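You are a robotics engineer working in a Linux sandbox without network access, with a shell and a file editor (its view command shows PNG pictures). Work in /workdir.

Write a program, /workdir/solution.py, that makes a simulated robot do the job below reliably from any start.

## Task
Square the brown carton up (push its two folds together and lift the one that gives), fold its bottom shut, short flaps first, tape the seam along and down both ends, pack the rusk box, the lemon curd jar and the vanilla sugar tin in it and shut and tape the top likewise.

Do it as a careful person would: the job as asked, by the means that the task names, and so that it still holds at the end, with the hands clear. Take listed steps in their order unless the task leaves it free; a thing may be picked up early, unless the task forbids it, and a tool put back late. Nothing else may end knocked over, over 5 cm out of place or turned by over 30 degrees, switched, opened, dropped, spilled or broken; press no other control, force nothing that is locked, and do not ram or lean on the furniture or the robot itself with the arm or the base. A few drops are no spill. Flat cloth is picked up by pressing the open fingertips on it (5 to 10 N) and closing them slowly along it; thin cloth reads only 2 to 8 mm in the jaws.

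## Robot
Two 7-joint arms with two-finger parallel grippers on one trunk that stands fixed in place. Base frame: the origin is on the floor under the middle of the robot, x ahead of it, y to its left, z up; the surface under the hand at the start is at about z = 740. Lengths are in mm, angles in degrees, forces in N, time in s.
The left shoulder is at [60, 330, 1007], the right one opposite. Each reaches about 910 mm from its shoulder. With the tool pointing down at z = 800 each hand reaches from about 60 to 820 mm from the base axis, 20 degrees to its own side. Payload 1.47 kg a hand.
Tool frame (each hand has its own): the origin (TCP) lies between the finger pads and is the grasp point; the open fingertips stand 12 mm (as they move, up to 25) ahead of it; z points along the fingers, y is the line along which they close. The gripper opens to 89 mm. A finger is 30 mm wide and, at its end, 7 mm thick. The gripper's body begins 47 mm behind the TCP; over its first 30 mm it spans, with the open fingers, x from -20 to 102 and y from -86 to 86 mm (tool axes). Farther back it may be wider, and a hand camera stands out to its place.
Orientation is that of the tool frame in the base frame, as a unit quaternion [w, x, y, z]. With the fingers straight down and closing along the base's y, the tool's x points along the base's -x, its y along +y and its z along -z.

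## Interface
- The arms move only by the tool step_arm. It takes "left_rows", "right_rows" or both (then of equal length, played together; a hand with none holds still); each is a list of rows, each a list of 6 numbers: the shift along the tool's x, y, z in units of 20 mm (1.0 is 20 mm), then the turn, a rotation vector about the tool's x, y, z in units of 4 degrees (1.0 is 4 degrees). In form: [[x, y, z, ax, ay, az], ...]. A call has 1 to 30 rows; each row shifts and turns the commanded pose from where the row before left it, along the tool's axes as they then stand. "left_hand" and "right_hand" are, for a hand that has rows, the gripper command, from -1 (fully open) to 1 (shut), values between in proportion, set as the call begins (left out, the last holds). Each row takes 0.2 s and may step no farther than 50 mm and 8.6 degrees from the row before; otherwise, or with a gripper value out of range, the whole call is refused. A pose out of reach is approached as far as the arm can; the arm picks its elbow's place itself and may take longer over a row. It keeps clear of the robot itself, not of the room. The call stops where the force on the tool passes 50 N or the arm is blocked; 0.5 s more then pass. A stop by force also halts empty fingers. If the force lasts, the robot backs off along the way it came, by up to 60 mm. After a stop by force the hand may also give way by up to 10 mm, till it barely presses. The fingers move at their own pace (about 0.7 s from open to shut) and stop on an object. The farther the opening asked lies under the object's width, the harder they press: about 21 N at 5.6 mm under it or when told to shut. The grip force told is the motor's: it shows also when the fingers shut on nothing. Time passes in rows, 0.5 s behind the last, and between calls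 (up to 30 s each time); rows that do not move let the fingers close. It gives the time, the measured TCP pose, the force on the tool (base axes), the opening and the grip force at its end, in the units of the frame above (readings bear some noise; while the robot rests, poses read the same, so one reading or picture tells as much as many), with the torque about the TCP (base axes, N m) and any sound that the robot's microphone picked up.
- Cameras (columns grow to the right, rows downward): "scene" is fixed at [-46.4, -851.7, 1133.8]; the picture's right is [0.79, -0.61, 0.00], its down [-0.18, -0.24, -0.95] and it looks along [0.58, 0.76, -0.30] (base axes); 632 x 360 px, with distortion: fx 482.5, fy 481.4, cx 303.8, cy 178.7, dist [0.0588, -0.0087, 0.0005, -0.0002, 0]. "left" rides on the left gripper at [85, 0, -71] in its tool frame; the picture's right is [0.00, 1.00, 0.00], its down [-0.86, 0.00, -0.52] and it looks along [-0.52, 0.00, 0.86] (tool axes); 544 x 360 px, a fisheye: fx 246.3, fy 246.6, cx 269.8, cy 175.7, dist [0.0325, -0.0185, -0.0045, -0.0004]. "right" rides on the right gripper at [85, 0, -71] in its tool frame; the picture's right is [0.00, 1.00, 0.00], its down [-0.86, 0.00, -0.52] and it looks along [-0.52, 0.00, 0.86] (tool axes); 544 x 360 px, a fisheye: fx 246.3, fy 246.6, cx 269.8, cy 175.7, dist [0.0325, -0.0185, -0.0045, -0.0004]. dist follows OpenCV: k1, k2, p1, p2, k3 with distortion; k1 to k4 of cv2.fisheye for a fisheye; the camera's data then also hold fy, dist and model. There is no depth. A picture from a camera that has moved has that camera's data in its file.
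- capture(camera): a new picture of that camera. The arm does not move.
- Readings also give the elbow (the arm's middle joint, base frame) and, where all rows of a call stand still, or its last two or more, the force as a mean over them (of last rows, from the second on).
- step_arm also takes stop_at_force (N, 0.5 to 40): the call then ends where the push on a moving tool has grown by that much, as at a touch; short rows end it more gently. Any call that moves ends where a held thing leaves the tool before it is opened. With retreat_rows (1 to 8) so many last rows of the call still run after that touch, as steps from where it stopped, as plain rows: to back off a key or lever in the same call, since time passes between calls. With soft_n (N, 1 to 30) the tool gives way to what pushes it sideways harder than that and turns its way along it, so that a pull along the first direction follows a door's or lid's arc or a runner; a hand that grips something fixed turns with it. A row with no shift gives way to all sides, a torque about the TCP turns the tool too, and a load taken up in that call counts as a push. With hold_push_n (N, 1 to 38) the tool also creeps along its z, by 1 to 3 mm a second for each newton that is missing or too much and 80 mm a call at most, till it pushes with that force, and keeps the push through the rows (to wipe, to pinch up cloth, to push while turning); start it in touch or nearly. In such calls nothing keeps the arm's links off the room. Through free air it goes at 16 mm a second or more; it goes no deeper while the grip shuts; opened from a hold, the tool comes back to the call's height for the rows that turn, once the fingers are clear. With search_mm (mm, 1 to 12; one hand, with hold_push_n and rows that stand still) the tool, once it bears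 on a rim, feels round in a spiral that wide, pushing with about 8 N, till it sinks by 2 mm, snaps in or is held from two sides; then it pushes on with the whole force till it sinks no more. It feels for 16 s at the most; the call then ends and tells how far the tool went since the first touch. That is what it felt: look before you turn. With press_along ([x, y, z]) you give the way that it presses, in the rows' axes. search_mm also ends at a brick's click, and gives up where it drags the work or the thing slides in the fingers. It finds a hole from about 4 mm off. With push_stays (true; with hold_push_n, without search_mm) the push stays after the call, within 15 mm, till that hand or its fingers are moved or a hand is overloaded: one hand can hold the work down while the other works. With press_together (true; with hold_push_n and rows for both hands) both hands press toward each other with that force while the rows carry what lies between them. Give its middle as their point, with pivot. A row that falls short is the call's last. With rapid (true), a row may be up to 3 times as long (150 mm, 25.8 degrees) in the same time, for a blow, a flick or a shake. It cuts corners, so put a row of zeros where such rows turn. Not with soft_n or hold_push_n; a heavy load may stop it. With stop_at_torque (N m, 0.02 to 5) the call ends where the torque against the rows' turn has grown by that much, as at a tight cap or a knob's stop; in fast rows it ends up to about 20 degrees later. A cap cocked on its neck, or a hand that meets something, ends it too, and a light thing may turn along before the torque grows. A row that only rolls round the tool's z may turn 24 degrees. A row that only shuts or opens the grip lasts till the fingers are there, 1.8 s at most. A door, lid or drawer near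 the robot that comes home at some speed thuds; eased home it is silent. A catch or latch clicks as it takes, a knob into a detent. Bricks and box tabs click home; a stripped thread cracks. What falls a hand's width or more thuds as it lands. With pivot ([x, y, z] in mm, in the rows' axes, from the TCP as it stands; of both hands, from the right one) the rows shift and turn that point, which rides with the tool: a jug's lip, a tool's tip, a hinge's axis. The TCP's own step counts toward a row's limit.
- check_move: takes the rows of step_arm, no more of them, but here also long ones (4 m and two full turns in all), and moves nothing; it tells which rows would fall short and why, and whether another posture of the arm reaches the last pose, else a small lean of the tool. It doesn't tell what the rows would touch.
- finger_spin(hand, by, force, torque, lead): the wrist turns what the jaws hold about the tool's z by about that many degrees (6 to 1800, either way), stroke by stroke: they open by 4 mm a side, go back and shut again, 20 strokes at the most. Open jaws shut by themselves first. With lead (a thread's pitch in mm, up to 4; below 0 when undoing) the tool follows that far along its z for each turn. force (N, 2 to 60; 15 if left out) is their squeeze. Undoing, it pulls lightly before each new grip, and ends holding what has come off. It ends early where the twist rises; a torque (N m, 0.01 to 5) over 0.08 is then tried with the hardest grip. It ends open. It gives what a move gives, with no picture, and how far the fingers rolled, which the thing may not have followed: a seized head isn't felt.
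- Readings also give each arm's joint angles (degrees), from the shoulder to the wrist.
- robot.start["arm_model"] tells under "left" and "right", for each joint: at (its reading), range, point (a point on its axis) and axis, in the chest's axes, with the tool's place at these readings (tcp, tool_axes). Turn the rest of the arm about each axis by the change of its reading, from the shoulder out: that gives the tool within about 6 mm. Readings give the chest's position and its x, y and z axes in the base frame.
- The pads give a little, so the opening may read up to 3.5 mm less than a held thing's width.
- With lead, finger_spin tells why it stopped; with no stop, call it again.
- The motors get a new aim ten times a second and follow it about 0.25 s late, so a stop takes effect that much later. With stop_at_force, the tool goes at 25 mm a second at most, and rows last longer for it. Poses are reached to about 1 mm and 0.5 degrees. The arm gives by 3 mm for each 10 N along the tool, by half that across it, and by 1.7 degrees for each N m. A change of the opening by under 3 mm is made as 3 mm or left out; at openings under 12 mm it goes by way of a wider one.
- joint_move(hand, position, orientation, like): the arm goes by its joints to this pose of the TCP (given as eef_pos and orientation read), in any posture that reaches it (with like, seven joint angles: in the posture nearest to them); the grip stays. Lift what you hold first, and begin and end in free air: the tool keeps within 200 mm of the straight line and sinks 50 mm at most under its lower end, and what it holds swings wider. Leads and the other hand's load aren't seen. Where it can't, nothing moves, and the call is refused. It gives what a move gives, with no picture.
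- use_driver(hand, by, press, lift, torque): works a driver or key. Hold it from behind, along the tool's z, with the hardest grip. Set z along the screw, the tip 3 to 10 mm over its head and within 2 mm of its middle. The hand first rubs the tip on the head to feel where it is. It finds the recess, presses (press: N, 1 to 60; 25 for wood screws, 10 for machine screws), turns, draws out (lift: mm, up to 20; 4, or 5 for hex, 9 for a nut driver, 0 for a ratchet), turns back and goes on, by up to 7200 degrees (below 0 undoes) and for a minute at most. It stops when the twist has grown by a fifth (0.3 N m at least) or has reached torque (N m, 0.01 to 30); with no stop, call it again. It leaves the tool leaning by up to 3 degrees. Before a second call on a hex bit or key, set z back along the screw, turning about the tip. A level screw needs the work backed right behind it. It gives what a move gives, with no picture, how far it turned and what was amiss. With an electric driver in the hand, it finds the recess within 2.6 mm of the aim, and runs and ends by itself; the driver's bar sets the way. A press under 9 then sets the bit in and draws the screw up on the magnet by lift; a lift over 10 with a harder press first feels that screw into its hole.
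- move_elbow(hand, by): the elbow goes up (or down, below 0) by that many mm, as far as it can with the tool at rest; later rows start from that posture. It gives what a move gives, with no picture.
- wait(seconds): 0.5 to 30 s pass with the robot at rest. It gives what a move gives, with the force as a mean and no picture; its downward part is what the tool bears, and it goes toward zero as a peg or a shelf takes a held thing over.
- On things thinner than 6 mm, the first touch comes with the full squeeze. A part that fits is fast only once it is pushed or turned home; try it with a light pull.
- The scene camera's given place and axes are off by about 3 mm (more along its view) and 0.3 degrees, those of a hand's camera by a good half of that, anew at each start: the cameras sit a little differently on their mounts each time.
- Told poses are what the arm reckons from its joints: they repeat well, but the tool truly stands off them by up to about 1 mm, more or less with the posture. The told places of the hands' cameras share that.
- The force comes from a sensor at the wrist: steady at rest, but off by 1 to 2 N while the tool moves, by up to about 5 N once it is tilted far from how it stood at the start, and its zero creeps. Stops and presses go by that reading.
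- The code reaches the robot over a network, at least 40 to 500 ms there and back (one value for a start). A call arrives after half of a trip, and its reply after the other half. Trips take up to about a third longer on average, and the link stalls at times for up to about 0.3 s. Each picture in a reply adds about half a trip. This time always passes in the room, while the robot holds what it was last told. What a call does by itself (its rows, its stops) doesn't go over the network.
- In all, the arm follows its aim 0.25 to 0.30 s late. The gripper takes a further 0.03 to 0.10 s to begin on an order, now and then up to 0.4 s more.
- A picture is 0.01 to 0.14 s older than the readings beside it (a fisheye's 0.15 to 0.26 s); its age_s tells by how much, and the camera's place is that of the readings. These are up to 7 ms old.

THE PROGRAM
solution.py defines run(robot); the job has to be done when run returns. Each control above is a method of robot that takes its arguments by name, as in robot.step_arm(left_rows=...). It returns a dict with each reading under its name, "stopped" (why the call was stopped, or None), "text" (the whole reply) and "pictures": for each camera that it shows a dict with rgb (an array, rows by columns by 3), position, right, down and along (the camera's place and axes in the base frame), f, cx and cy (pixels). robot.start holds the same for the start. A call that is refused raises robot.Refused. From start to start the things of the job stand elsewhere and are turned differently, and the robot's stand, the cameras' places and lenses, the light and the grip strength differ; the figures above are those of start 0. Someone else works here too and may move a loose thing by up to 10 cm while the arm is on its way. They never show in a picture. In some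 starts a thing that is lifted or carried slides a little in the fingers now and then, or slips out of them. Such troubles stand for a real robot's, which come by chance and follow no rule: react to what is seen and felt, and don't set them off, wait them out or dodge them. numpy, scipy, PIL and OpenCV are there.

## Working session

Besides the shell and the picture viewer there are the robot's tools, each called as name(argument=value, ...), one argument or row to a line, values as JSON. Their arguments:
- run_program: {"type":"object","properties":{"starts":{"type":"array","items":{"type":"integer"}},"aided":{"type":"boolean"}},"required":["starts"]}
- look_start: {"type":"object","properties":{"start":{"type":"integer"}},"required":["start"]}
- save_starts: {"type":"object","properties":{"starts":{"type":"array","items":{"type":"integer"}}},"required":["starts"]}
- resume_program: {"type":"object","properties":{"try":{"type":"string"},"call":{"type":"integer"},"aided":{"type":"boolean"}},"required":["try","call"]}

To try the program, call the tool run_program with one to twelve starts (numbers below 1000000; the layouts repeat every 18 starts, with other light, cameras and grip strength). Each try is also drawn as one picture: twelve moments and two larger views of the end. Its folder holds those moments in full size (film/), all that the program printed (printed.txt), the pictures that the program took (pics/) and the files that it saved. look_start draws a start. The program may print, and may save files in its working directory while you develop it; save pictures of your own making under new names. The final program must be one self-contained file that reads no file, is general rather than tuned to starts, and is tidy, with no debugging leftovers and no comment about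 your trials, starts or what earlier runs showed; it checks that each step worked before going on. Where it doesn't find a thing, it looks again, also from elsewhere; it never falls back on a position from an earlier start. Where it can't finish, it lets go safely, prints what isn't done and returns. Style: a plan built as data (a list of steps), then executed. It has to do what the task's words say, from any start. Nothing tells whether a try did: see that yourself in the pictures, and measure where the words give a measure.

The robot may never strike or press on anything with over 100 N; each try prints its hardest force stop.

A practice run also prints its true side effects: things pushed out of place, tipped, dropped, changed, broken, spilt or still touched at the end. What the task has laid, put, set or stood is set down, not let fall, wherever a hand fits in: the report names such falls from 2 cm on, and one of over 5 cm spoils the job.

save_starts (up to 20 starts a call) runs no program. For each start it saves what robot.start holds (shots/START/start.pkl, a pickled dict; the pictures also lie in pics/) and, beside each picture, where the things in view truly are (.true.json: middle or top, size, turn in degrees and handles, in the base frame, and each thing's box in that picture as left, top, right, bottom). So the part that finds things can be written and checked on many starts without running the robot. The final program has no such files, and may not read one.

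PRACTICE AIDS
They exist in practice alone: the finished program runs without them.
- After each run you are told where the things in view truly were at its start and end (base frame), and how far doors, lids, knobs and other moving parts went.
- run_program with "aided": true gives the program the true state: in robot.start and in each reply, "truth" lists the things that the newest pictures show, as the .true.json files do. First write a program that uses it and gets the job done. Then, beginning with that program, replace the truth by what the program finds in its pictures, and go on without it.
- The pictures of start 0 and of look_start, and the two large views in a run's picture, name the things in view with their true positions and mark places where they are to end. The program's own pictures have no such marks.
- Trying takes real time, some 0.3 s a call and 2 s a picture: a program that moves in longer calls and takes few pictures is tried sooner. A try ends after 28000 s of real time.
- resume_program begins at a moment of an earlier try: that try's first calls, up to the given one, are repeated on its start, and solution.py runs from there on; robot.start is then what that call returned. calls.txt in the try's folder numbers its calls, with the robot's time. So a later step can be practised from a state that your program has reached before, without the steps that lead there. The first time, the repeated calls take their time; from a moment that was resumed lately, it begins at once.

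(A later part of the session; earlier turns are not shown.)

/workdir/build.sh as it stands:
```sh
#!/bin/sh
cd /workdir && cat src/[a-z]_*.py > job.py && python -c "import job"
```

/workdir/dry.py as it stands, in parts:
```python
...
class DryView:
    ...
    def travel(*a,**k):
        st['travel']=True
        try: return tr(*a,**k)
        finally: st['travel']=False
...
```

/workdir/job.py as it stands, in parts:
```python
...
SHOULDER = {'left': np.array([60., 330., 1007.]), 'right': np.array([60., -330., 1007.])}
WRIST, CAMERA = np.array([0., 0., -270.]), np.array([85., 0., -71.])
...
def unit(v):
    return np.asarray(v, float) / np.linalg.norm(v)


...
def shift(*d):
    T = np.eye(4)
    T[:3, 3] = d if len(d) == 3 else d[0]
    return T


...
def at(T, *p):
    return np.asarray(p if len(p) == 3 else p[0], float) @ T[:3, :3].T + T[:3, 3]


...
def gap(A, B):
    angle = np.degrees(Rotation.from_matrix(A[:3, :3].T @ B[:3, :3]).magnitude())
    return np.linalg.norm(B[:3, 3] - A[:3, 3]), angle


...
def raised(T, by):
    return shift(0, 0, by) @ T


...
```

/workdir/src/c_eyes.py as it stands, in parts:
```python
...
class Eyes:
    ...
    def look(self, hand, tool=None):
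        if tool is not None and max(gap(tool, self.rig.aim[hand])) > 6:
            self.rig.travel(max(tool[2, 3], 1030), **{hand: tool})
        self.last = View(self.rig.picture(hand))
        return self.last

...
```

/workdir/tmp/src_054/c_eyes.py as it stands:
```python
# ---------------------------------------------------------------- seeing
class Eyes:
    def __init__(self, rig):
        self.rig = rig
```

```bash
cd /workdir && cat dev.py && cat vt.py && cat shots.py
```

```text
"""dev wrapper: builds job.py from src/, truth-driven eyes, logging, resume at step boundaries"""
import sys,os,pickle,json,time,importlib.util
sys.path.insert(0,'/workdir')
import numpy as np
import job as J
from job import *
np.set_printoptions(precision=1,suppress=True,linewidth=200)
def tdict(t):
    if isinstance(t,dict): t=t.get('things',t)
    return {x['name'].replace('brown carton ',''):x for x in (t or [])}
def brief(T):
    c=T.get('brown carton')
    return (f"{c['centre']} {c['yaw']} {c['tilt']} " if c else '')+' '.join(f"{''.join(w[0] for w in k.split()) if 'bottom' not in k else k[0]+'Bf'}={x['now']:.0f}" for k,x in sorted(T.items()) if 'now' in x)
class Counter:
    def __init__(s,robot): s.r=robot;s.n=0;s.start=robot.start;s.Refused=robot.Refused;s.last=None;s.moved=0;s.shots=[];s.tag=''
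    def __getattr__(s,k):
        f=getattr(s.r,k)
        def g(**a):
            r=f(**a);s.n+=1;s.last=r
            if k=='capture':
                s.shots=s.shots[-1:];s.shots.append(dict(tool={h:(r[h+'_eef_pos'],r[h+'_orientation']) for h in HANDS if h+'_eef_pos' in r},n=s.n,tag=s.tag,cam=a['camera'],pic=r['pictures'][a['camera']],truth=r.get('truth')))
                pickle.dump(s.shots[-1],open(f'shot_{s.n:03d}.pkl','wb'))
            elif k not in('check_move','wait'):
                s.moved=s.n
                hs=[h for h in HANDS if h+'_rows' in a or a.get('hand')==h]
                print(f"  #{s.n} t{r['clock']:.0f} {k[:4]}{len(a.get(hs[0]+'_rows',[])) if hs else ''}",*[f"{h[0]}:{np.array(r[h+'_eef_pos']).round().astype(int)} F{np.array(r[h+'_force'])} w{r[h+'_width']:.0f} q{np.array(r[h+'_joint angles']).round().astype(int)}".replace('  ',' ').replace('  ',' ') for h in hs],(r['stopped'] or '')[:90],*[l for l in r['text'].split('\n') if 'sound' in l.lower()])
            return r
        return g
def true_pose(name,T,fit):
    if name in GOODS: c=T.get(name);return c and frame(*c['centre'][:2],c['centre'][2]-GOODS[name][2]/2,c['yaw'])
    if 'gun' in name: c=T.get('red tape gun');return c and frame(*c['centre'][:2],GUN_LEVEL,c['yaw'])@shift(141.5,-50.5*(-1 if 'up' in name else 1),0)
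    c=T.get('brown carton')
    if not c or name=='tape': return None
    F=frame(*c['centre'][:2],fit.pose[2,3],-97+wrap(c['yaw']+97,180))
    return min((F@shift(0,d,0) for d in (76.6,-76.6)),key=lambda A:gap(A,fit.pose)[0]) if 45<c['tilt']<135 else F
def spy(R):
    find=J.View.find
    def logged(s,sought,guess,reach,swing):
        t0=time.process_time();f=find(s,sought,guess,reach,swing);T=tdict(R.shots[-1]['truth']);true=true_pose(f.name,T,f);e=''
        if true is not None: e=f"err {np.r_[at(inv(true),f.pose[:3,3])[:2],0 if f.name in LIDS else wrap(yaw_of(f.pose)-yaw_of(true),180 if f.name in GOODS else 360)]}"
        fl=' '.join(w for w in brief(T).split() if '=' in w and (w.startswith('lw') or w[1:3]==('Bf' if f.pose[2,3]>830 else 'tf'))) if f.name in CARTON and f.figures else ''
        print(f"   SEE#{R.shots[-1]['n']} {f.name} {f.score:.2f} {f.pose[:3,3].round().astype(int)} {yaw_of(f.pose):.0f} {e}",*[f'{k}={v:.0f}' for k,v in f.figures.items()],'|',fl,f'{time.process_time()-t0:.1f}s')
        with open('finds.pkl','ab') as o: pickle.dump((R.shots[-1]['n'],sought.name,sought.outline.args if hasattr(sought.outline,'args') else (),guess,reach,swing,tuple(f)),o)
        return f
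    J.View.find=logged
import clear
TRACE=set()
def watch(job):
    rig=job.rig;play=rig.play
    def logged(paths,grips,**o):
        w={h:grips.get(h,rig.width(h)) for h in HANDS};n=len(next(iter(paths.values())));d=[];g=[];low=[]
        for k in [*range(0,n,2),n-1]:
            T={h:paths[h][k] if h in paths else rig.aim[h] for h in HANDS}
            d.append(clear.hands(T['left'],w['left'],T['right'],w['right']))
            if job.in_hand is not None:
                G=at(T['right']@inv(job.in_hand),clear.GUN)
                g.append(clear.tree(int(w['left']/5)*5).query(at(inv(T['left']),G))[0].min())
        if min(d)<25 or (g and min(g)<25): print(f'   ! hands {min(d):.0f} at row {2*np.argmin(d)}/{n}',f'gun-left {min(g):.0f} at {2*np.argmin(g)}' if g else '')
        r=play(paths,grips,**o)
        if rig.robot.step in TRACE:
            rig.robot.capture(camera='scene');print('      >',brief(tdict(rig.robot.last.get('truth'))))
        return r
    rig.play=logged
def session(robot,plan=None,resume=None,stop=None,most=8):
    """resume=(run, k): k-th executed step of that run"""
    out=sys.stdout;sys.stdout=open('log.txt','w',buffering=1)
    try: _session(robot,plan or J.PLAN,resume,stop,most)
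    finally:
        sys.stdout=out;L=open('log.txt').read().split('\n')
        print([l for l in L if l.startswith('==')][-1][:90],*[l[:130] for l in L if l.startswith(('Could','While'))],sep='\n')
class Stop(Exception): pass
def _session(robot,plan,resume,stop,most):
    R=Counter(robot);job=J.Job(R);first=0;saved=[];watch(job);spy(R);fails=[0]
    if resume:
        saved=pickle.load(open(f'/workdir/runs/{resume[0]}/states.pkl','rb'))[:resume[1]+1]
        first,n,aim,holds,state=pickle.loads(saved.pop());R.n=R.moved=n;job.rig.aim=aim;job.rig.holds=holds;job.__dict__.update(state)
    def wrapped(i,st):
        def act(job,*a):
            saved.append(pickle.dumps((i,R.moved,job.rig.aim,job.rig.holds,{k:v for k,v in job.__dict__.items() if k not in('rig','eyes')})))
            pickle.dump(saved,open('states.pkl','wb'));R.step=i;R.tag=f'{i} {st.action.__name__}'
            print(f'== step {i} k{len(saved)-1} (resume call {R.moved})',st.what)
            if i==stop or fails[0]>=most: raise Stop
            try: st.action(job,*a)
            except Trouble as e:
                fails[0]+=1;print('TROUBLE',e,'|',[x.lineno for x in __import__('traceback').extract_tb(e.__traceback__)][1:],job.rig.reading['text'][-150:].replace('\n',' '));R.tag='trouble'
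                for c in('scene','right'): R.capture(camera=c);T=tdict(R.last.get('truth'));print('   TRUE',brief(T),*[f"{k}:{T[k]['centre']}{T[k]['yaw']},{T[k].get('tilt')}" for k in(*GOODS,'red tape gun') if k in T])
                raise
        return st._replace(action=act)
    try: print('== end; undone',len(J.execute(job,[wrapped(i,st) for i,st in enumerate(plan)],robot.Refused,first)))
    except Stop: pass
"""vision tests on saved shots"""
import sys,glob,pickle,time,functools
import numpy as np,cv2,cam,dev,lay
from PIL import Image,ImageDraw
from job import *
def shots(runs,f):
    for run in runs:
        for p in sorted(glob.glob(f'/workdir/runs/{run}*/shot_*.pkl')):
            s=pickle.load(open(p,'rb'))
            if s['cam']!='scene' and f(s): s['run']=p.split('/')[-2];s['T']=dev.tdict(s.get('truth'));yield s
def draw(pic,outline,fit,text='',k=2):
    im=Image.fromarray(pic['rgb']).resize((544*k,360*k),Image.BICUBIC);d=ImageDraw.Draw(im)
    P=np.concatenate(outline(**fit.figures));uv=cam.project(pic,at(fit.pose,P[...,:3]))
    s=View(pic).support(P,fit.pose,np.zeros((1,3)),3,1.5)[0]
    for q,w in zip(uv,s):
        for u,v in q: d.ellipse([(u+.5)*k-1.2,(v+.5)*k-1.2,(u+.5)*k+1.2,(v+.5)*k+1.2],fill=(0,255,0) if w>.5 else (255,255,0) if w>.3 else (255,0,255))
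    d.text((3,3),text,fill='yellow');return im
def sheet(ims,cols,crop=None):
    if crop: ims=[i.crop(crop) for i in ims]
    w,h=ims[0].size;o=Image.new('RGB',(w*cols,h*((len(ims)+cols-1)//cols)))
    for k,i in enumerate(ims): o.paste(i,(k%cols*w,k//cols*h))
    o.save('/workdir/tmp/v.png')
def err(true,fit,period=360): return np.r_[at(inv(true),fit.pose[:3,3])[:2],wrap(yaw_of(fit.pose)-yaw_of(true),period)]
K={"taped on side":"on side","bottom up":"open","bottom short":"shorts in","top short":"shorts in","shut":"held","taped bottom up":"shut"}
def box_true(s):
    c=s["T"]["brown carton"];up=45<c["tilt"]<135;z=c["centre"][2] if up else TABLE+FACE
    F=frame(*c["centre"][:2],z+(1.3 if z<800 else 0),-97+wrap(c["yaw"]+97,180))
    if up: return F@shift(0,76.6*(1 if z>830 else -1),0)
    return F
def gun_true(c): return frame(*c['centre'][:2],GUN_LEVEL,c['yaw'])@shift(141.5,-50.5,0)
"""shots.py run [indices] [crop l t r b] : montage of the pickled shots of a run -> tmp/v.png"""
import sys,glob,pickle
from PIL import Image,ImageDraw
def sheet(run,pick=None,crop=None,scale=1.,cols=3,out='/workdir/tmp/v.png'):
    fs=sorted(glob.glob(f'/workdir/runs/{run}*/shot_*.pkl'))
    S=[pickle.load(open(f,'rb')) for f in fs]
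    S=[s for s in S if pick is None or (pick(s) if callable(pick) else s['n'] in pick)]
    ims=[]
    for s in S:
        im=Image.fromarray(s['pic']['rgb'])
        if crop: im=im.crop(crop)
        im=im.resize((int(im.width*scale),int(im.height*scale)),Image.LANCZOS);ImageDraw.Draw(im).text((3,3),f"{s['n']} {s['cam']} {s['tag']}",fill='yellow');ims.append(im)
    w,h=max(i.width for i in ims),max(i.height for i in ims)
    o=Image.new('RGB',(w*min(cols,len(ims)),h*((len(ims)+cols-1)//cols)))
    for k,i in enumerate(ims): o.paste(i,(k%cols*w,k//cols*h))
    o.save(out);print([s['n'] for s in S])
```

```bash
cd /workdir && python - <<'E'
import re
p='src/c_eyes.py';s=open(p).read()
s=s.replace("""        if tool is not None and max(gap(tool, self.rig.aim[hand])) > 6:
            self.rig.travel(max(tool[2, 3], 1030), **{hand: tool})
""","""        if tool is not None:
            reach = at(tool, WRIST) - SHOULDER[hand]
            tool = shift(-unit(reach) * max(0, np.linalg.norm(reach) - 695)) @ tool
            if max(gap(tool, self.rig.aim[hand])) > 6:
                self.rig.travel(max(tool[2, 3], 1030), **{hand: tool})
""")
open(p,'w').write(s)
E
./build.sh && timeout 500 python dry.py 16 2>&1 | tail -15
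```

```text
16 [ 425. -292.] 671s | 
2 slide_flat  | right reach | look:570 1 [(-29, 16)]
3 square_up  | left table | push_open:834 1 [(-1, 16)]
3 square_up  | left table | both:830 1 [(-1, 16)]
8 lay_tape  | arms | lay_tape:1042 1 [(128, 16)]
8 lay_tape  | arms | lay_tape:1044 1 [(115, 16)]
8 lay_tape  | arms | lay_tape:1048 1 [(119, 16)]
8 lay_tape  | arms | lay_tape:1049 1 [(120, 16)]
8 lay_tape  | arms | lay_tape:1050 1 [(143, 16)]
8 lay_tape  | arms | lay_tape:1051 1 [(128, 16)]
9 leave_tape  | right table | put_gun_down:759 1 [(-18, 16)]
23 leave_tape  | right table | put_gun_down:759 1 [(-18, 16)]
```

```bash
cd /workdir && python - <<'E'
import re
p='src/c_eyes.py';s=open(p).read()
s=s.replace("""            reach = at(tool, WRIST) - SHOULDER[hand]
            tool = shift(-unit(reach) * max(0, np.linalg.norm(reach) - 695)) @ tool
            if max(gap(tool, self.rig.aim[hand])) > 6:
                self.rig.travel(max(tool[2, 3], 1030), **{hand: tool})
""","""            height = max(tool[2, 3], 1030)
            reach = at(raised(tool, height - tool[2, 3]), WRIST) - SHOULDER[hand]
            tool = shift(-unit(reach * [1, 1, 0]) * max(0, np.linalg.norm(reach) - 690)) @ tool
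            if max(gap(tool, self.rig.aim[hand])) > 6:
                self.rig.travel(height, **{hand: tool})
""")
open(p,'w').write(s)
E
./build.sh && timeout 500 python dry.py 16 2>&1 | head -4
```

```text
16 [ 425. -292.] 671s | 
2 slide_flat  | right reach | look:571 1 [(-29, 16)]
3 square_up  | left table | push_open:835 1 [(-1, 16)]
3 square_up  | left table | both:831 1 [(-1, 16)]
```

run_program(
  starts=[1,3,9,16],
  aided=true,
)

```text
start 1: the program ran to its end; ended at 907 s after 406 calls; force stops 0; side effects: none; picture: runs/055_start1/film.png
truly, at the start (base frame, mm): brown carton middle [369.0, -206.0, 742.0], turned -98.0 degrees; rusk box middle [524.0, 103.0, 770.0], turned -108.0 degrees; brown carton inside top [325.0, -200.0, 818.0], turned -98.0 degrees; lemon curd jar middle [444.0, 144.0, 772.0], turned -111.0 degrees; vanilla sugar tin middle [352.0, 157.0, 770.0], turned -111.0 degrees; brown carton back top flap middle [436.0, -367.0, 751.0], turned to 0.0 degrees (shut 90.0, open 0.0); brown carton back wall middle [348.0, -355.0, 751.0], turned to 178.0 degrees (shut 90.0, open 0.0); brown carton front top flap middle [457.0, -219.0, 742.0], turned to 0.0 degrees (shut 90.0, open 0.0); red tape gun middle [443.0, -549.0, 769.0], turned 18.0 degrees; brown carton left top flap middle [458.0, -183.0, 748.0], turned to 0.0 degrees (shut 90.0, open 0.0); gift board middle [440.0, 135.0, 745.0], turned -111.0 degrees; brown carton left wall middle [374.0, -171.0, 748.0], turned to 2.0 degrees (shut 90.0, open 0.0); brown carton back bottom flap middle [260.0, -342.0, 751.0], turned to 0.0 degrees (shut 90.0, open 0.0); brown carton right bottom flap middle [259.0, -378.0, 744.0], turned to -0.0 degrees (shut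 90.0, open 0.0); brown carton front bottom flap middle [281.0, -194.0, 742.0], turned to 0.0 degrees (shut 90.0, open 0.0); brown carton left bottom flap middle [290.0, -160.0, 748.0], turned to 0.0 degrees (shut 90.0, open 0.0)
truly, at the end (base frame, mm): brown carton middle [505.0, -180.0, 792.0], turned -96.0 degrees; rusk box middle [524.0, 103.0, 770.0], turned -108.0 degrees; lemon curd jar middle [444.0, 144.0, 772.0], turned -111.0 degrees; vanilla sugar tin middle [352.0, 157.0, 770.0], turned -111.0 degrees; brown carton right top flap middle [416.0, -279.0, 877.0], turned to 0.0 degrees (shut 90.0, open 0.0); brown carton right wall middle [416.0, -279.0, 792.0], turned to 92.3 degrees (shut 90.0, open 0.0); brown carton front top flap middle [534.0, -183.0, 867.0], turned to -51.8 degrees (shut 90.0, open 0.0); brown carton right bottom flap middle [422.0, -242.0, 746.0], turned to 89.9 degrees (shut 90.0, open 0.0); brown carton back top flap middle [323.0, -153.0, 867.0], turned to -51.9 degrees (shut 90.0, open 0.0); brown carton back wall middle [353.0, -157.0, 792.0], turned to 87.7 degrees (shut 90.0, open 0.0); red tape gun middle [707.0, -567.0, 769.0], turned 5.0 degrees; brown carton front bottom flap middle [467.0, -176.0, 742.0], turned to 90.2 degrees (shut 90.0, open 0.0)
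truly, parts that move: brown carton back top flap turns from 90 (shut) to 0 (open) degrees: 0 at the start, -95.5 to 5.7 on the way, -51.9 at the end; brown carton back wall turns from 90 (shut) to 0 (open) degrees: 178 at the start, 45 to 178 on the way, 87.7 at the end; brown carton front top flap turns from 90 (shut) to 0 (open) degrees: 0 at the start, -95 to 1.8 on the way, -51.8 at the end; brown carton left top flap turns from 90 (shut) to 0 (open) degrees: 0 at the start, 0 to 0 on the way, 0 at the end; brown carton left wall turns from 90 (shut) to 0 (open) degrees: 2 at the start, 2 to 135 on the way, 92.3 at the end; brown carton back bottom flap turns from 90 (shut) to 0 (open) degrees: 0 at the start, -2.7 to 90.3 on the way, 90 at the end; brown carton right bottom flap turns from 90 (shut) to 0 (open) degrees: -0 at the start, -0 to 136.9 on the way, 89.9 at the end; brown carton front bottom flap turns from 90 (shut) to 0 (open) degrees: 0 at the start, 0 to 90.7 on the way, 90.2 at the end
== step 15 k27 (resume call 406) pack the rusk box
Could not slide the flat carton to where there is room: the carton is not seen flat.
Could not slide the flat carton to where there is room: the carton is not seen flat.
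Could not slide the flat carton to where there is room: the carton is not seen flat.
Could not slide the flat carton to where there is room: the carton is not seen flat.
Could not check the tape on the bottom: there is no tape down the left end.
Could not pack the rusk box: the rusk box is no longer where it was.
Could not pack the rusk box: the rusk box is no longer where it was.
Could not pack the rusk box: the rusk box is no longer where it was.

start 3: the program ran to its end; ended at 716 s after 324 calls; force stops 0; side effects: none; picture: runs/055_start3/film.png
truly, at the start (base frame, mm): brown carton middle [421.0, -54.0, 742.0], turned -94.0 degrees; rusk box middle [457.0, 310.0, 770.0], turned -50.0 degrees; brown carton inside top [376.0, -51.0, 818.0], turned -94.0 degrees; lemon curd jar middle [379.0, 264.0, 772.0], turned -53.0 degrees; vanilla sugar tin middle [319.0, 193.0, 770.0], turned -53.0 degrees; brown carton back wall middle [411.0, -204.0, 751.0], turned to 178.0 degrees (shut 90.0, open 0.0); brown carton back top flap middle [499.0, -209.0, 751.0], turned to 0.0 degrees (shut 90.0, open 0.0); brown carton front top flap middle [509.0, -60.0, 742.0], turned to 0.0 degrees (shut 90.0, open 0.0); brown carton left wall middle [423.0, -19.0, 748.0], turned to 2.0 degrees (shut 90.0, open 0.0); brown carton left top flap middle [508.0, -25.0, 748.0], turned to 0.0 degrees (shut 90.0, open 0.0); brown carton back bottom flap middle [322.0, -198.0, 751.0], turned to 0.0 degrees (shut 90.0, open 0.0); gift board middle [385.0, 256.0, 745.0], turned -53.0 degrees; brown carton front bottom flap middle [332.0, -48.0, 742.0], turned to 0.0 degrees (shut 90.0, open 0.0); brown carton left bottom flap middle [338.0, -13.0, 748.0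], turned to 0.0 degrees (shut 90.0, open 0.0); red tape gun middle [416.0, -454.0, 769.0], turned 15.0 degrees; carton leaflet middle [736.0, 146.0, 873.0], turned -97.0 degrees
truly, at the end (base frame, mm): brown carton middle [330.0, -10.0, 866.0], turned -113.0 degrees; rusk box middle [457.0, 310.0, 770.0], turned -50.0 degrees; brown carton inside top [401.0, -39.0, 911.0], turned -113.0 degrees; lemon curd jar middle [379.0, 264.0, 772.0], turned -53.0 degrees; vanilla sugar tin middle [319.0, 193.0, 770.0], turned -53.0 degrees; red tape gun middle [424.0, -257.0, 767.0], turned -14.0 degrees; checked napkin middle [525.0, -694.0, 758.0], its own corners [[562.0, -661.0, 741.0], [621.0, -752.0, 741.0], [537.0, -791.0, 741.0], [395.0, -585.0, 741.0]], 28% lying open; gift board middle [385.0, 256.0, 745.0], turned -53.0 degrees; brown carton right wall middle [359.0, -140.0, 866.0], turned to 92.4 degrees (shut 90.0, open 0.0); brown carton right bottom flap middle [372.0, -104.0, 913.0], turned to 90.0 degrees (shut 90.0, open 0.0); brown carton right top flap middle [359.0, -139.0, 782.0], turned to 0.3 degrees (shut 90.0, open 0.0)
truly, parts that move: brown carton back wall turns from 90 (shut) to 0 (open) degrees: 178 at the start, 45 to 178 on the way, 87.6 at the end; brown carton back top flap turns from 90 (shut) to 0 (open) degrees: 0 at the start, -0.1 to 5.7 on the way, -0.1 at the end; brown carton front top flap turns from 90 (shut) to 0 (open) degrees: 0 at the start, -3.4 to 1.5 on the way, 1.5 at the end; brown carton left wall turns from 90 (shut) to 0 (open) degrees: 2 at the start, 2 to 135 on the way, 92.4 at the end; brown carton left top flap turns from 90 (shut) to 0 (open) degrees: 0 at the start, 0 to 0.1 on the way, 0.1 at the end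; brown carton back bottom flap turns from 90 (shut) to 0 (open) degrees: 0 at the start, -3.3 to 90.3 on the way, 90.1 at the end; brown carton front bottom flap turns from 90 (shut) to 0 (open) degrees: 0 at the start, 0 to 90.7 on the way, 90.3 at the end; brown carton left bottom flap turns from 90 (shut) to 0 (open) degrees: 0 at the start, 0 to 147.3 on the way, 90 at the end
== end; undone 22
Could not check the tape on the bottom: there is no tape down the left end.
Could not tape the bottom seam and both ends: the right hand fell short by 27 mm and 2 degrees.
While letting go: the left hand fell short by 7 mm and 1 degrees.
Could not tape the bottom seam and both ends: the right hand fell short by 29 mm and 2 degrees.
While letting go: the left hand fell short by 7 mm and 1 degrees.
While letting go: the right hand lost what it held.
Could not have the tape gun at hand: the tape gun lies upturned.
Could not have the tape gun at hand: the tape gun lies upturned.
Could not have the tape gun at hand: the tape gun lies upturned.
Could not have the tape gun at hand: the tape gun lies upturned.
Could not have the tape gun at hand: the tape gun lies upturned.

start 9: the program ran to its end; ended at 124 s after 90 calls; force stops 0; side effects: none; picture: runs/055_start9/film.png
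truly, at the start (base frame, mm): brown carton middle [382.0, -175.0, 742.0], turned -83.0 degrees; rusk box middle [475.0, 64.0, 770.0], turned -84.0 degrees; brown carton inside top [338.0, -181.0, 818.0], turned -83.0 degrees; lemon curd jar middle [384.0, 70.0, 772.0], turned -87.0 degrees; vanilla sugar tin middle [296.0, 45.0, 770.0], turned -87.0 degrees; brown carton back wall middle [402.0, -324.0, 751.0], turned to 178.0 degrees (shut 90.0, open 0.0); brown carton back bottom flap middle [314.0, -335.0, 751.0], turned to 0.0 degrees (shut 90.0, open 0.0); brown carton right wall middle [406.0, -359.0, 744.0], turned to 2.0 degrees (shut 90.0, open 0.0); gift board middle [385.0, 60.0, 745.0], turned -87.0 degrees; brown carton back top flap middle [490.0, -312.0, 751.0], turned to 0.0 degrees (shut 90.0, open 0.0); brown carton right bottom flap middle [322.0, -370.0, 744.0], turned to -0.0 degrees (shut 90.0, open 0.0); brown carton right top flap middle [491.0, -348.0, 744.0], turned to -0.0 degrees (shut 90.0, open 0.0); brown carton front bottom flap middle [294.0, -187.0, 742.0], turned to 0.0 degrees (shut 90.0, open 0.0); brown carton left wall middle [378.0, -140.0, 748.0], turned to 2.0 degrees (shut 90.0, open 0.0); brown carton front top flap middle [471.0, -164.0, 742.0], turned to 0.0 degrees (shut 90.0, open 0.0); brown carton left bottom flap middle [294.0, -151.0, 748.0], turned to 0.0 degrees (shut 90.0, open 0.0)
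truly, at the end (base frame, mm): rusk box middle [475.0, 64.0, 770.0], turned -84.0 degrees; brown carton inside top [338.0, -181.0, 818.0], turned -83.0 degrees; lemon curd jar middle [384.0, 70.0, 772.0], turned -87.0 degrees; vanilla sugar tin middle [296.0, 45.0, 770.0], turned -87.0 degrees; red tape gun middle [380.0, -574.0, 769.0], turned 11.0 degrees; brown carton right wall middle [406.0, -359.0, 744.0], turned to 2.0 degrees (shut 90.0, open 0.0); brown carton right bottom flap middle [322.0, -370.0, 744.0], turned to -0.0 degrees (shut 90.0, open 0.0); brown carton back wall middle [402.0, -324.0, 751.0], turned to 178.0 degrees (shut 90.0, open 0.0); brown carton back bottom flap middle [314.0, -335.0, 751.0], turned to 0.0 degrees (shut 90.0, open 0.0); brown carton right top flap middle [491.0, -348.0, 744.0], turned to -0.0 degrees (shut 90.0, open 0.0); brown carton back top flap middle [490.0, -312.0, 751.0], turned to 0.0 degrees (shut 90.0, open 0.0); brown carton front bottom flap middle [294.0, -187.0, 742.0], turned to 0.0 degrees (shut 90.0, open 0.0); brown carton front top flap middle [471.0, -164.0, 742.0], turned to 0.0 degrees (shut 90.0, open 0.0)
truly, parts that move: brown carton back wall turns from 90 (shut) to 0 (open) degrees: 178 at the start, 178 to 178 on the way, 178 at the end; brown carton back bottom flap turns from 90 (shut) to 0 (open) degrees: 0 at the start, 0 to 0 on the way, 0 at the end; brown carton right wall turns from 90 (shut) to 0 (open) degrees: 2 at the start, 2 to 2 on the way, 2 at the end; brown carton back top flap turns from 90 (shut) to 0 (open) degrees: 0 at the start, 0 to 0 on the way, 0 at the end; brown carton right bottom flap turns from 90 (shut) to 0 (open) degrees: -0 at the start, -0 to -0 on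 the way, -0 at the end; brown carton right top flap turns from 90 (shut) to 0 (open) degrees: -0 at the start, -0 to -0 on the way, -0 at the end; brown carton front bottom flap turns from 90 (shut) to 0 (open) degrees: 0 at the start, 0 to 0 on the way, 0 at the end; brown carton left wall turns from 90 (shut) to 0 (open) degrees: 2 at the start, 2 to 2 on the way, 2 at the end
== end; undone 28
Could not find the things: the vanilla sugar tin is nowhere to be seen.
Could not find the things: the vanilla sugar tin is nowhere to be seen.
Could not find the things: the vanilla sugar tin is nowhere to be seen.
Could not find the things: the vanilla sugar tin is nowhere to be seen.
Could not find the things: the vanilla sugar tin is nowhere to be seen.

start 16: the program ran to its end; ended at 178 s after 93 calls; force stops 0; side effects: none; picture: runs/055_start16/film.png
truly, at the start (base frame, mm): brown carton middle [458.0, -285.0, 742.0], turned -92.0 degrees; rusk box middle [511.0, -62.0, 770.0], turned -149.0 degrees; brown carton inside top [413.0, -284.0, 818.0], turned -92.0 degrees; lemon curd jar middle [478.0, 22.0, 772.0], turned -152.0 degrees; vanilla sugar tin middle [418.0, 93.0, 770.0], turned -152.0 degrees; brown carton back wall middle [452.0, -435.0, 751.0], turned to 178.0 degrees (shut 90.0, open 0.0); brown carton back bottom flap middle [364.0, -432.0, 751.0], turned to 0.0 degrees (shut 90.0, open 0.0); brown carton right wall middle [451.0, -470.0, 744.0], turned to 2.0 degrees (shut 90.0, open 0.0); brown carton right bottom flap middle [366.0, -467.0, 744.0], turned to -0.0 degrees (shut 90.0, open 0.0); brown carton back top flap middle [541.0, -438.0, 751.0], turned to 0.0 degrees (shut 90.0, open 0.0); brown carton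 right top flap middle [536.0, -473.0, 744.0], turned to -0.0 degrees (shut 90.0, open 0.0); brown carton front bottom flap middle [369.0, -282.0, 742.0], turned to 0.0 degrees (shut 90.0, open 0.0); gift board middle [469.0, 18.0, 745.0], turned -152.0 degrees; red tape gun middle [464.0, -637.0, 769.0], turned 12.0 degrees; brown carton left wall middle [459.0, -250.0, 748.0], turned to 2.0 degrees (shut 90.0, open 0.0); brown carton left bottom flap middle [374.0, -247.0, 748.0], turned to 0.0 degrees (shut 90.0, open 0.0)
truly, at the end (base frame, mm): brown carton middle [458.0, -285.0, 742.0], turned -92.0 degrees; rusk box middle [511.0, -62.0, 770.0], turned -149.0 degrees; brown carton inside top [413.0, -284.0, 818.0], turned -92.0 degrees; lemon curd jar middle [478.0, 22.0, 772.0], turned -152.0 degrees; vanilla sugar tin middle [418.0, 93.0, 770.0], turned -152.0 degrees; brown carton right bottom flap middle [366.0, -467.0, 744.0], turned to -0.0 degrees (shut 90.0, open 0.0); brown carton back bottom flap middle [364.0, -432.0, 751.0], turned to 0.0 degrees (shut 90.0, open 0.0); brown carton back wall middle [452.0, -435.0, 751.0], turned to 178.0 degrees (shut 90.0, open 0.0); brown carton right wall middle [451.0, -470.0, 744.0], turned to 2.0 degrees (shut 90.0, open 0.0); brown carton right top flap middle [536.0, -473.0, 744.0], turned to -0.0 degrees (shut 90.0, open 0.0); brown carton back top flap middle [541.0, -438.0, 751.0], turned to 0.0 degrees (shut 90.0, open 0.0); brown carton front bottom flap middle [369.0, -282.0, 742.0], turned to 0.0 degrees (shut 90.0, open 0.0); brown carton left bottom flap middle [374.0, -247.0, 748.0], turned to 0.0 degrees (shut 90.0, open 0.0); brown carton left wall middle [459.0, -250.0, 748.0], turned to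 2.0 degrees (shut 90.0, open 0.0); brown carton front top flap middle [547.0, -288.0, 742.0], turned to 0.0 degrees (shut 90.0, open 0.0); brown carton left top flap middle [544.0, -253.0, 748.0], turned to 0.0 degrees (shut 90.0, open 0.0)
truly, parts that move: brown carton back wall turns from 90 (shut) to 0 (open) degrees: 178 at the start, 178 to 178 on the way, 178 at the end; brown carton back bottom flap turns from 90 (shut) to 0 (open) degrees: 0 at the start, 0 to 0 on the way, 0 at the end; brown carton right wall turns from 90 (shut) to 0 (open) degrees: 2 at the start, 2 to 2 on the way, 2 at the end; brown carton right bottom flap turns from 90 (shut) to 0 (open) degrees: -0 at the start, -0 to -0 on the way, -0 at the end; brown carton back top flap turns from 90 (shut) to 0 (open) degrees: 0 at the start, 0 to 0 on the way, 0 at the end; brown carton right top flap turns from 90 (shut) to 0 (open) degrees: -0 at the start, -0 to -0 on the way, -0 at the end; brown carton front bottom flap turns from 90 (shut) to 0 (open) degrees: 0 at the start, 0 to 0 on the way, 0 at the end; brown carton left wall turns from 90 (shut) to 0 (open) degrees: 2 at the start, 2 to 2 on the way, 2 at the end
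== end; undone 26
Could not slide the flat carton to where there is room: the right hand fell short by 411 mm and 16 degrees.
While letting go: the right hand fell short by 10 mm and 0 degrees.
While letting go: the right hand fell short by 11 mm and 0 degrees.
While letting go: the right hand fell short by 9 mm and 1 degrees.
Could not slide the flat carton to where there is room: the right hand fell short by 407 mm and 16 degrees.
While letting go: the right hand fell short by 9 mm and 0 degrees.
While letting go: the right hand fell short by 12 mm and 0 degrees.
While letting go: the right hand fell short by 8 mm and 0 degrees.
Could not slide the flat carton to where there is room: the carton is not seen flat.
Could not slide the flat carton to where there is room: the carton is not seen flat.
Could not slide the flat carton to where there is room: the carton is not seen flat.
```

```bash
cd /workdir; for s in 1 3; do echo "##### $s"; grep -E "SEE|==|TROUBLE" runs/055_start$s/log.txt | sed 's/(resume call/(/' | cut -c1-150 | head -75; done
```

```text
##### 1
== step 0 k0 ( 0) find the things
   SEE#3 rusk box 0.20 [509 112 750] 29 err [ -3.5 -16.7 -43.3] rise=8 |  0.6s
   SEE#3 rusk box 0.91 [526 104 750] 72 err [-1.7  1.2  0.4] rise=-15 |  1.9s
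   SEE#5 lemon curd jar 0.92 [444 146 750] 0 err [-1.9 -1.3  0. ] rise=-18 |  0.1s
   SEE#7 vanilla sugar tin 0.97 [351 160 750] 0 err [-2.7 -1.7  0. ] rise=-7 |  0.1s
   SEE#10 flat 0.31 [ 367 -206  740] -98 err [ 0.6 -2.4  0.3] |  3.0s
   SEE#10 flat 0.31 [ 367 -206  740] -98 err [ 0.6 -2.4  0.3] |  5.6s
   SEE#13 flat 0.30 [ 366 -207  740] -98 err [ 1.5 -2.9  0.4] |  0.7s
   SEE#13 flat 0.30 [ 366 -207  740] -98 err [ 1.5 -2.9  0.4] |  1.2s
   SEE#16 flat 0.33 [ 367 -207  740] -98 err [ 1.5 -1.7  0. ] |  0.6s
   SEE#16 flat 0.33 [ 367 -207  740] -98 err [ 1.5 -1.7  0. ] |  1.0s
   SEE#19 flat 0.43 [ 368 -205  740] -98 err [-1.3 -1.4 -0.4] |  0.7s
   SEE#22 tape gun 0.76 [ 588 -557  770] 13 err [-5.7 -2.2 -4.6] |  0.1s
== step 1 k1 ( 20) move the tape gun out of the way
   SEE#25 tape gun 0.91 [ 590 -552  770] 18 err [-2.6  2.2  0. ] |  0.1s
   SEE#25 upturned tape gun 0.66 [ 572 -489  770] 18 err [ -0.7 -33.3  -0.1] |  0.1s
   SEE#28 tape gun 0.32 [ 591 -553  770] 18 err [-1.7  1.1  0.2] |  0.0s
== step 2 k2 ( 33) slide the flat carton to where there is room
   SEE#37 flat 0.28 [ 366 -203  740] -97 err [-1.8 -2.9  0.6] |  0.7s
   SEE#37 flat 0.28 [ 366 -203  740] -97 err [-1.8 -2.9  0.6] |  1.1s
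   SEE#41 flat 0.29 [ 366 -204  740] -97 err [-0.3 -3.1  0.7] |  0.6s
   SEE#41 flat 0.29 [ 366 -204  740] -97 err [-0.3 -3.1  0.7] |  1.0s
   SEE#45 flat 0.41 [ 367 -203  740] -98 err [-1.8 -2.   0.1] |  0.6s
   SEE#45 flat 0.41 [ 367 -203  740] -98 err [-1.8 -2.   0.1] |  1.2s
TROUBLE the carton is not seen flat | [780, 676, 48] 84.4, -0.1] right_elbow: [-191.1, -255.1, 1148.2] chest position: [-0.2, -0.0, 1007.0] chest axes
== step 2 k3 ( 50) slide the flat carton to where there is room
   SEE#54 flat 0.27 [ 367 -203  740] -98 err [-2.2 -2.5  0.3] |  0.7s
   SEE#54 flat 0.27 [ 367 -203  740] -98 err [-2.2 -2.5  0.3] |  1.1s
   SEE#58 flat 0.29 [ 366 -206  740] -97 err [ 1.  -2.9  0.6] |  0.6s
   SEE#58 flat 0.29 [ 366 -206  740] -97 err [ 1.  -2.9  0.6] |  1.0s
   SEE#62 flat 0.40 [ 367 -203  740] -98 err [-1.5 -2.3  0. ] |  0.7s
   SEE#62 flat 0.40 [ 367 -203  740] -98 err [-1.5 -2.3  0. ] |  1.1s
TROUBLE the carton is not seen flat | [780, 676, 48]  82.8, 6.1] right_elbow: [-197.1, -297.9, 1154.0] chest position: [-0.2, -0.0, 1007.0] chest axes
== step 2 k4 ( 67) slide the flat carton to where there is room
   SEE#71 flat 0.28 [ 366 -204  740] -98 err [-0.9 -2.9  0.4] |  0.6s
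   SEE#71 flat 0.28 [ 366 -204  740] -98 err [-0.9 -2.9  0.4] |  1.1s
   SEE#75 flat 0.29 [ 366 -205  740] -98 err [-0.  -2.7  0.3] |  0.7s
   SEE#75 flat 0.29 [ 366 -205  740] -98 err [-0.  -2.7  0.3] |  1.0s
   SEE#79 flat 0.41 [ 367 -203  740] -98 err [-2.2 -2.2  0.1] |  0.6s
   SEE#79 flat 0.41 [ 367 -203  740] -98 err [-2.2 -2.2  0.1] |  1.1s
TROUBLE the carton is not seen flat | [780, 676, 48] 84.2, -0.9] right_elbow: [-191.0, -254.0, 1147.9] chest position: [-0.2, -0.0, 1007.0] chest axes
== step 2 k5 ( 84) slide the flat carton to where there is room
   SEE#88 flat 0.28 [ 366 -204  740] -97 err [-0.5 -2.9  0.6] |  0.7s
   SEE#88 flat 0.28 [ 366 -204  740] -97 err [-0.5 -2.9  0.6] |  1.0s
   SEE#92 flat 0.28 [ 366 -205  740] -98 err [ 0.3 -3.   0.4] |  0.6s
   SEE#92 flat 0.28 [ 366 -205  740] -98 err [ 0.3 -3.   0.4] |  1.1s
   SEE#96 flat 0.41 [ 367 -202  740] -98 err [-2.5 -2.8  0.3] |  0.7s
   SEE#96 flat 0.41 [ 367 -202  740] -98 err [-2.5 -2.8  0.3] |  1.1s
TROUBLE the carton is not seen flat | [780, 676, 48] 84.2, -0.8] right_elbow: [-191.0, -253.9, 1147.1] chest position: [-0.2, -0.0, 1007.0] chest axes
== step 2 k6 ( 101) slide the flat carton to where there is room
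   SEE#105 flat 0.28 [ 366 -204  740] -97 err [-0.7 -3.6  0.9] |  0.7s
   SEE#105 flat 0.28 [ 366 -204  740] -97 err [-0.7 -3.6  0.9] |  1.2s
   SEE#109 flat 0.30 [ 367 -204  740] -98 err [-0.3 -2.3  0.4] |  0.7s
   SEE#109 flat 0.30 [ 367 -204  740] -98 err [-0.3 -2.3  0.4] |  1.2s
   SEE#113 flat 0.42 [ 367 -203  740] -98 err [-2.2 -2.3  0.1] |  0.6s
   SEE#122 flat 0.37 [ 449 -221  740] -89 err [ 0.  -2.1  0.8] |  0.6s
   SEE#122 flat 0.37 [ 449 -221  740] -89 err [ 0.  -2.1  0.8] |  1.1s
   SEE#126 flat 0.33 [ 449 -221  740] -89 err [-0.2 -2.   0.7] |  0.7s
   SEE#126 flat 0.33 [ 449 -221  740] -89 err [-0.2 -2.   0.7] |  1.0s
   SEE#130 flat 0.51 [ 448 -220  740] -89 err [-1.5 -2.6  0.7] |  0.7s
== step 3 k7 ( 128) square the carton up
   SEE#156 squared 0.54 [ 451 -238  818] -89 err [ 2.6 -1.9 -0.3] |  0.5s
== step 4 k8 ( 154) stand the carton bottom up
   SEE#160 squared 0.54 [ 451 -238  818] -89 err [ 3.  -1.7 -0.4] |  0.5s
   SEE#173 open 0.66 [ 426 -170  866] -97 err [0.2 0.1 0. ] skew=-0 long=2 | bBf=0 fBf=0 lBf=-0 lw=90 rBf=-0 0.5s
== step 5 k9 ( 171) fold the short bottom flaps
   SEE#176 open 0.66 [ 426 -169  866] -98 err [ 0.2 -0.3 -0.8] skew=-0 long=2 | bBf=0 fBf=0 lBf=-0 lw=90 rBf=-0 0.5s
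   SEE#176 shorts in 0.38 [ 427 -166  866] -98 err [-3.6  0.7 -1.2] left=44 right=48 skew=-0 long=2 uneven=1 | bBf=0 fBf=0 lBf=-0 lw=90 rBf=-0 1.6s
   SEE#185 shorts in 0.62 [ 425 -172  866] -98 err [ 3.6 -0.5 -0.6] left=79 right=86 skew=1 long=1 uneven=1 | bBf=0 fBf=0 lBf=78 lw=89 rBf=76 1.5s
== step 6 k10 ( 183) have the tape gun at hand
== step 7 k11 ( 183) fold the long bottom flaps
   SEE#187 shorts in 0.62 [ 424 -172  866] -98 err [ 3.9 -1.1 -0.8] left=78 right=108 skew=1 long=1 uneven=1 | bBf=0 fBf=0 lBf=78 lw=89 rBf=76 1.5s
== step 8 k12 ( 199) tape the bottom seam and both ends
   SEE#203 held shut 0.45 [ 426 -180  866] -104 err [-0.7 -1.9  0.3] skew=-2 | bBf=87 fBf=90 lBf=90 lw=92 rBf=90 0.3s
   SEE#206 tape gun 0.83 [ 846 -601  770] 5  |  0.1s
##### 3
== step 0 k0 ( 0) find the things
   SEE#3 rusk box 0.42 [460 310 750] -40 err [ 2.3  2.2 10. ] rise=-5 |  0.5s
   SEE#3 rusk box 0.71 [457 309 750] -50 err [ 0.6 -0.3  0.2] rise=-5 |  1.6s
   SEE#5 lemon curd jar 0.56 [382 258 750] 0 err [ 6.4 -1.1  0. ] rise=-2 |  0.1s
   SEE#7 vanilla sugar tin 0.47 [318 191 750] 0 err [ 1.  -1.4  0. ] rise=-9 |  0.1s
   SEE#11 vanilla sugar tin 0.99 [320 191 750] 0 err [ 2.2 -0.2  0. ] rise=-16 |  0.0s
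   SEE#14 flat 0.44 [423 -52 740] -94 err [-2.3  1.7  0.2] |  3.0s
   SEE#16 tape gun 0.81 [ 569 -464  770] 14 err [ 3.4  1.5 -0.5] |  0.1s
== step 1 k1 ( 12) move the tape gun out of the way
   SEE#19 tape gun 0.94 [ 567 -462  770] 15 err [2.2 3.9 0.4] |  0.1s
   SEE#19 upturned tape gun 0.68 [ 551 -400  770] 15 err [  2.9 -33.7  -0.2] |  0.1s
   SEE#22 tape gun 0.32 [ 567 -459  770] 17 err [2.8 6.7 1.6] |  0.0s
== step 2 k2 ( 27) slide the flat carton to where there is room
   SEE#30 flat 0.36 [424 -54 740] -93 err [-0.1  2.7  1.4] |  0.7s
   SEE#30 flat 0.36 [424 -54 740] -93 err [-0.1  2.7  1.4] |  1.1s
   SEE#33 flat 0.30 [424 -55 740] -93 err [0.4 3.5 0.8] |  0.6s
   SEE#33 flat 0.30 [424 -55 740] -93 err [0.4 3.5 0.8] |  1.0s
   SEE#36 flat 0.47 [423 -53 740] -94 err [-1.2  1.9  0.1] |  0.7s
   SEE#44 flat 0.41 [ 453 -131  740] -89 err [-0.7  4.2  0.7] |  0.7s
   SEE#44 flat 0.41 [ 453 -131  740] -89 err [-0.7  4.2  0.7] |  1.0s
   SEE#47 flat 0.34 [ 452 -132  740] -89 err [-0.1  2.7  0.8] |  0.7s
   SEE#47 flat 0.34 [ 452 -132  740] -89 err [-0.1  2.7  0.8] |  1.1s
   SEE#50 flat 0.55 [ 450 -131  740] -90 err [-1.   1.4  0.3] |  0.7s
== step 3 k3 ( 48) square the carton up
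   SEE#75 squared 0.53 [ 453 -145  818] -90 err [1.4 2.6 0.3] |  0.5s
== step 4 k4 ( 73) stand the carton bottom up
   SEE#78 squared 0.57 [ 453 -145  818] -89 err [1.4 2.6 1.2] |  0.5s
   SEE#90 open 0.69 [ 428 -170  866] -97 err [-1.1  3.7 -0.1] skew=-0 long=0 | bBf=0 fBf=0 lBf=0 lw=91 rBf=-0 0.5s
== step 5 k5 ( 88) fold the short bottom flaps
   SEE#93 open 0.71 [ 428 -170  866] -97 err [-1.1  3.7 -0.1] skew=0 long=0 | bBf=0 fBf=0 lBf=0 lw=91 rBf=-0 0.5s
   SEE#93 shorts in 0.42 [ 427 -170  866] -97 err [-1.1  3.   0.4] left=60 right=63 skew=0 long=1 uneven=0 | bBf=0 fBf=0 lBf=0 lw=91 rBf=-0 1.6s
   SEE#102 shorts in 0.62 [ 427 -176  866] -98 err [ 0.2  2.8 -0.8] left=103 right=78 skew=0 long=-0 uneven=0 | bBf=0 fBf=0 lBf=83 lw=89 rBf=74 1.5s
== step 6 k6 ( 100) have the tape gun at hand
== step 7 k7 ( 100) fold the long bottom flaps
   SEE#104 shorts in 0.61 [ 427 -176  866] -98 err [ 0.2  2.8 -0.5] left=86 right=78 skew=0 long=0 uneven=-0 | bBf=0 fBf=0 lBf=83 lw=89 rBf=74 1.5s
== step 8 k8 ( 116) tape the bottom seam and both ends
   SEE#120 held shut 0.46 [ 429 -183  866] -103 err [-3.1  3.1 -0.4] skew=-3 | bBf=88 fBf=90 lBf=90 lw=92 rBf=90 0.3s
   SEE#123 tape gun 0.94 [ 845 -506  770] 5  |  0.1s
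   SEE#123 upturned tape gun 0.67 [ 840 -442  770] 5  |  0.1s
== step 9 k9 ( 151) put the tape gun down
== step 10 k10 ( 159) have the tape gun out of the way
== step 11 k11 ( 159) check the tape on the bottom
   SEE#163 shut 0.58 [ 431 -177  866] -101 err [-2.8  3.2  0.1] skew=-4 | bBf=90 fBf=90 lBf=90 lw=92 rBf=90 0.5s
   SEE#168 tape 0.90 [ 431 -177  866] -101  aside=-0 |  0.0s
   SEE#168 tape 0.02 [ 431 -177  866] -101  aside=17 |  0.0s
TROUBLE there is no tape down the left end | [1075, 48]  77.8, 18.5] right_elbow: [-158.1, -440.1, 1177.0] chest position: [-0.1, 0.1, 1006.9] chest a
== step 7 k12 ( 173) fold the long bottom flaps
   SEE#176 shorts in 0.35 [ 432 -176  866] -101 err [-3.9  3.9 -0.3] left=62 right=70 skew=-4 long=11 uneven=0 | bBf=90 fBf=90 lBf=90 lw=92 rBf=90 1.4
   SEE#176 ajar 0.42 [ 482 -190  866] -101 err [-0.1 55.4 -0.2] long=38 uneven=2 skew=-0 | bBf=90 fBf=90 lBf=90 lw=92 rBf=90 0.7s
   SEE#176 shut 0.54 [ 430 -177  866] -101 err [-3.2  2.6 -0.5] skew=-3 | bBf=90 fBf=90 lBf=90 lw=92 rBf=90 0.4s
== step 8 k13 ( 180) tape the bottom seam and both ends
   SEE#183 held shut 0.44 [ 432 -177  866] -101 err [-3.9  3.4  0.2] skew=-4 | bBf=90 fBf=90 lBf=90 lw=92 rBf=90 0.3s
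   SEE#186 tape gun 0.92 [ 843 -505  770] 5  |  0.1s
   SEE#186 upturned tape gun 0.67 [ 838 -442  770] 4  |  0.1s
TROUBLE the right hand fell short by 27 mm and 2 degrees | [1050, 266, 59, 235] n about the tool's z of: [40.0, 0.0] chest position: [-0.2, 0.2, 1006.
== step 6 k14 ( 218) have the tape gun at hand
== step 7 k15 ( 218) fold the long bottom flaps
   SEE#221 shorts in 0.36 [ 430 -182  866] -102 err [-3.4  4.2 -0.1] left=64 right=61 skew=-2 long=12 uneven=1 | bBf=90 fBf=90 lBf=90 lw=92 rBf=90 1.3
   SEE#221 ajar 0.43 [ 479 -194  866] -102 err [-2.5 54.6  0.2] long=37 uneven=-0 skew=-1 | bBf=90 fBf=90 lBf=90 lw=92 rBf=90 0.6s
   SEE#221 shut 0.53 [ 429 -181  866] -102 err [-4.9  3.5  0.4] skew=-3 | bBf=90 fBf=90 lBf=90 lw=92 rBf=90 0.4s
== step 8 k16 ( 225) tape the bottom seam and both ends
   SEE#228 held shut 0.43 [ 431 -185  866] -102 err [-2.   3.4  0. ] skew=-3 | bBf=90 fBf=90 lBf=90 lw=92 rBf=90 0.2s
   SEE#231 tape gun 0.87 [ 848 -506  770] 5  |  0.1s
   SEE#231 upturned tape gun 0.67 [ 844 -442  770] 4  |  0.1s
TROUBLE the right hand fell short by 29 mm and 2 degrees | [1050, 266, 59, 235] n about the tool's z of: [40.0, 0.0] chest position: [-0.2, 0.2, 1006.
== step 6 k17 ( 256) have the tape gun at hand
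   SEE#259 tape gun 0.26 [ 610 -439  770] -27 err [ 61.4 -65.7 -18.2] |  0.0s
   SEE#259 upturned tape gun 0.21 [ 628 -632  770] -16 err [ 109.6 -354.5   -7.2] |  0.0s
   SEE#259 tape gun 0.25 [ 582 -444  770] -31 err [ 34.5 -75.3 -22. ] |  0.1s
   SEE#259 upturned tape gun 0.21 [ 628 -632  770] -16 err [ 109.6 -354.5   -7.2] |  0.1s
   SEE#262 tape gun 0.23 [ 603 -445  770] -31 err [ 57.2 -73.2 -20.5] |  0.0s
   SEE#262 upturned tape gun 0.20 [ 630 -633  770] -17 err [ 116.  -354.8   -7. ] |  0.0s
   SEE#262 tape gun 0.27 [ 582 -456  770] -36 err [ 37.7 -87.3 -25.6] |  0.1s
   SEE#262 upturned tape gun 0.17 [ 663 -594  770] -11 err [ 141.7 -309.8   -0.8] |  0.1s
   SEE#265 tape gun 0.24 [ 598 -432  770] -27 err [ 50.4 -60.8 -16.6] |  0.1s
```

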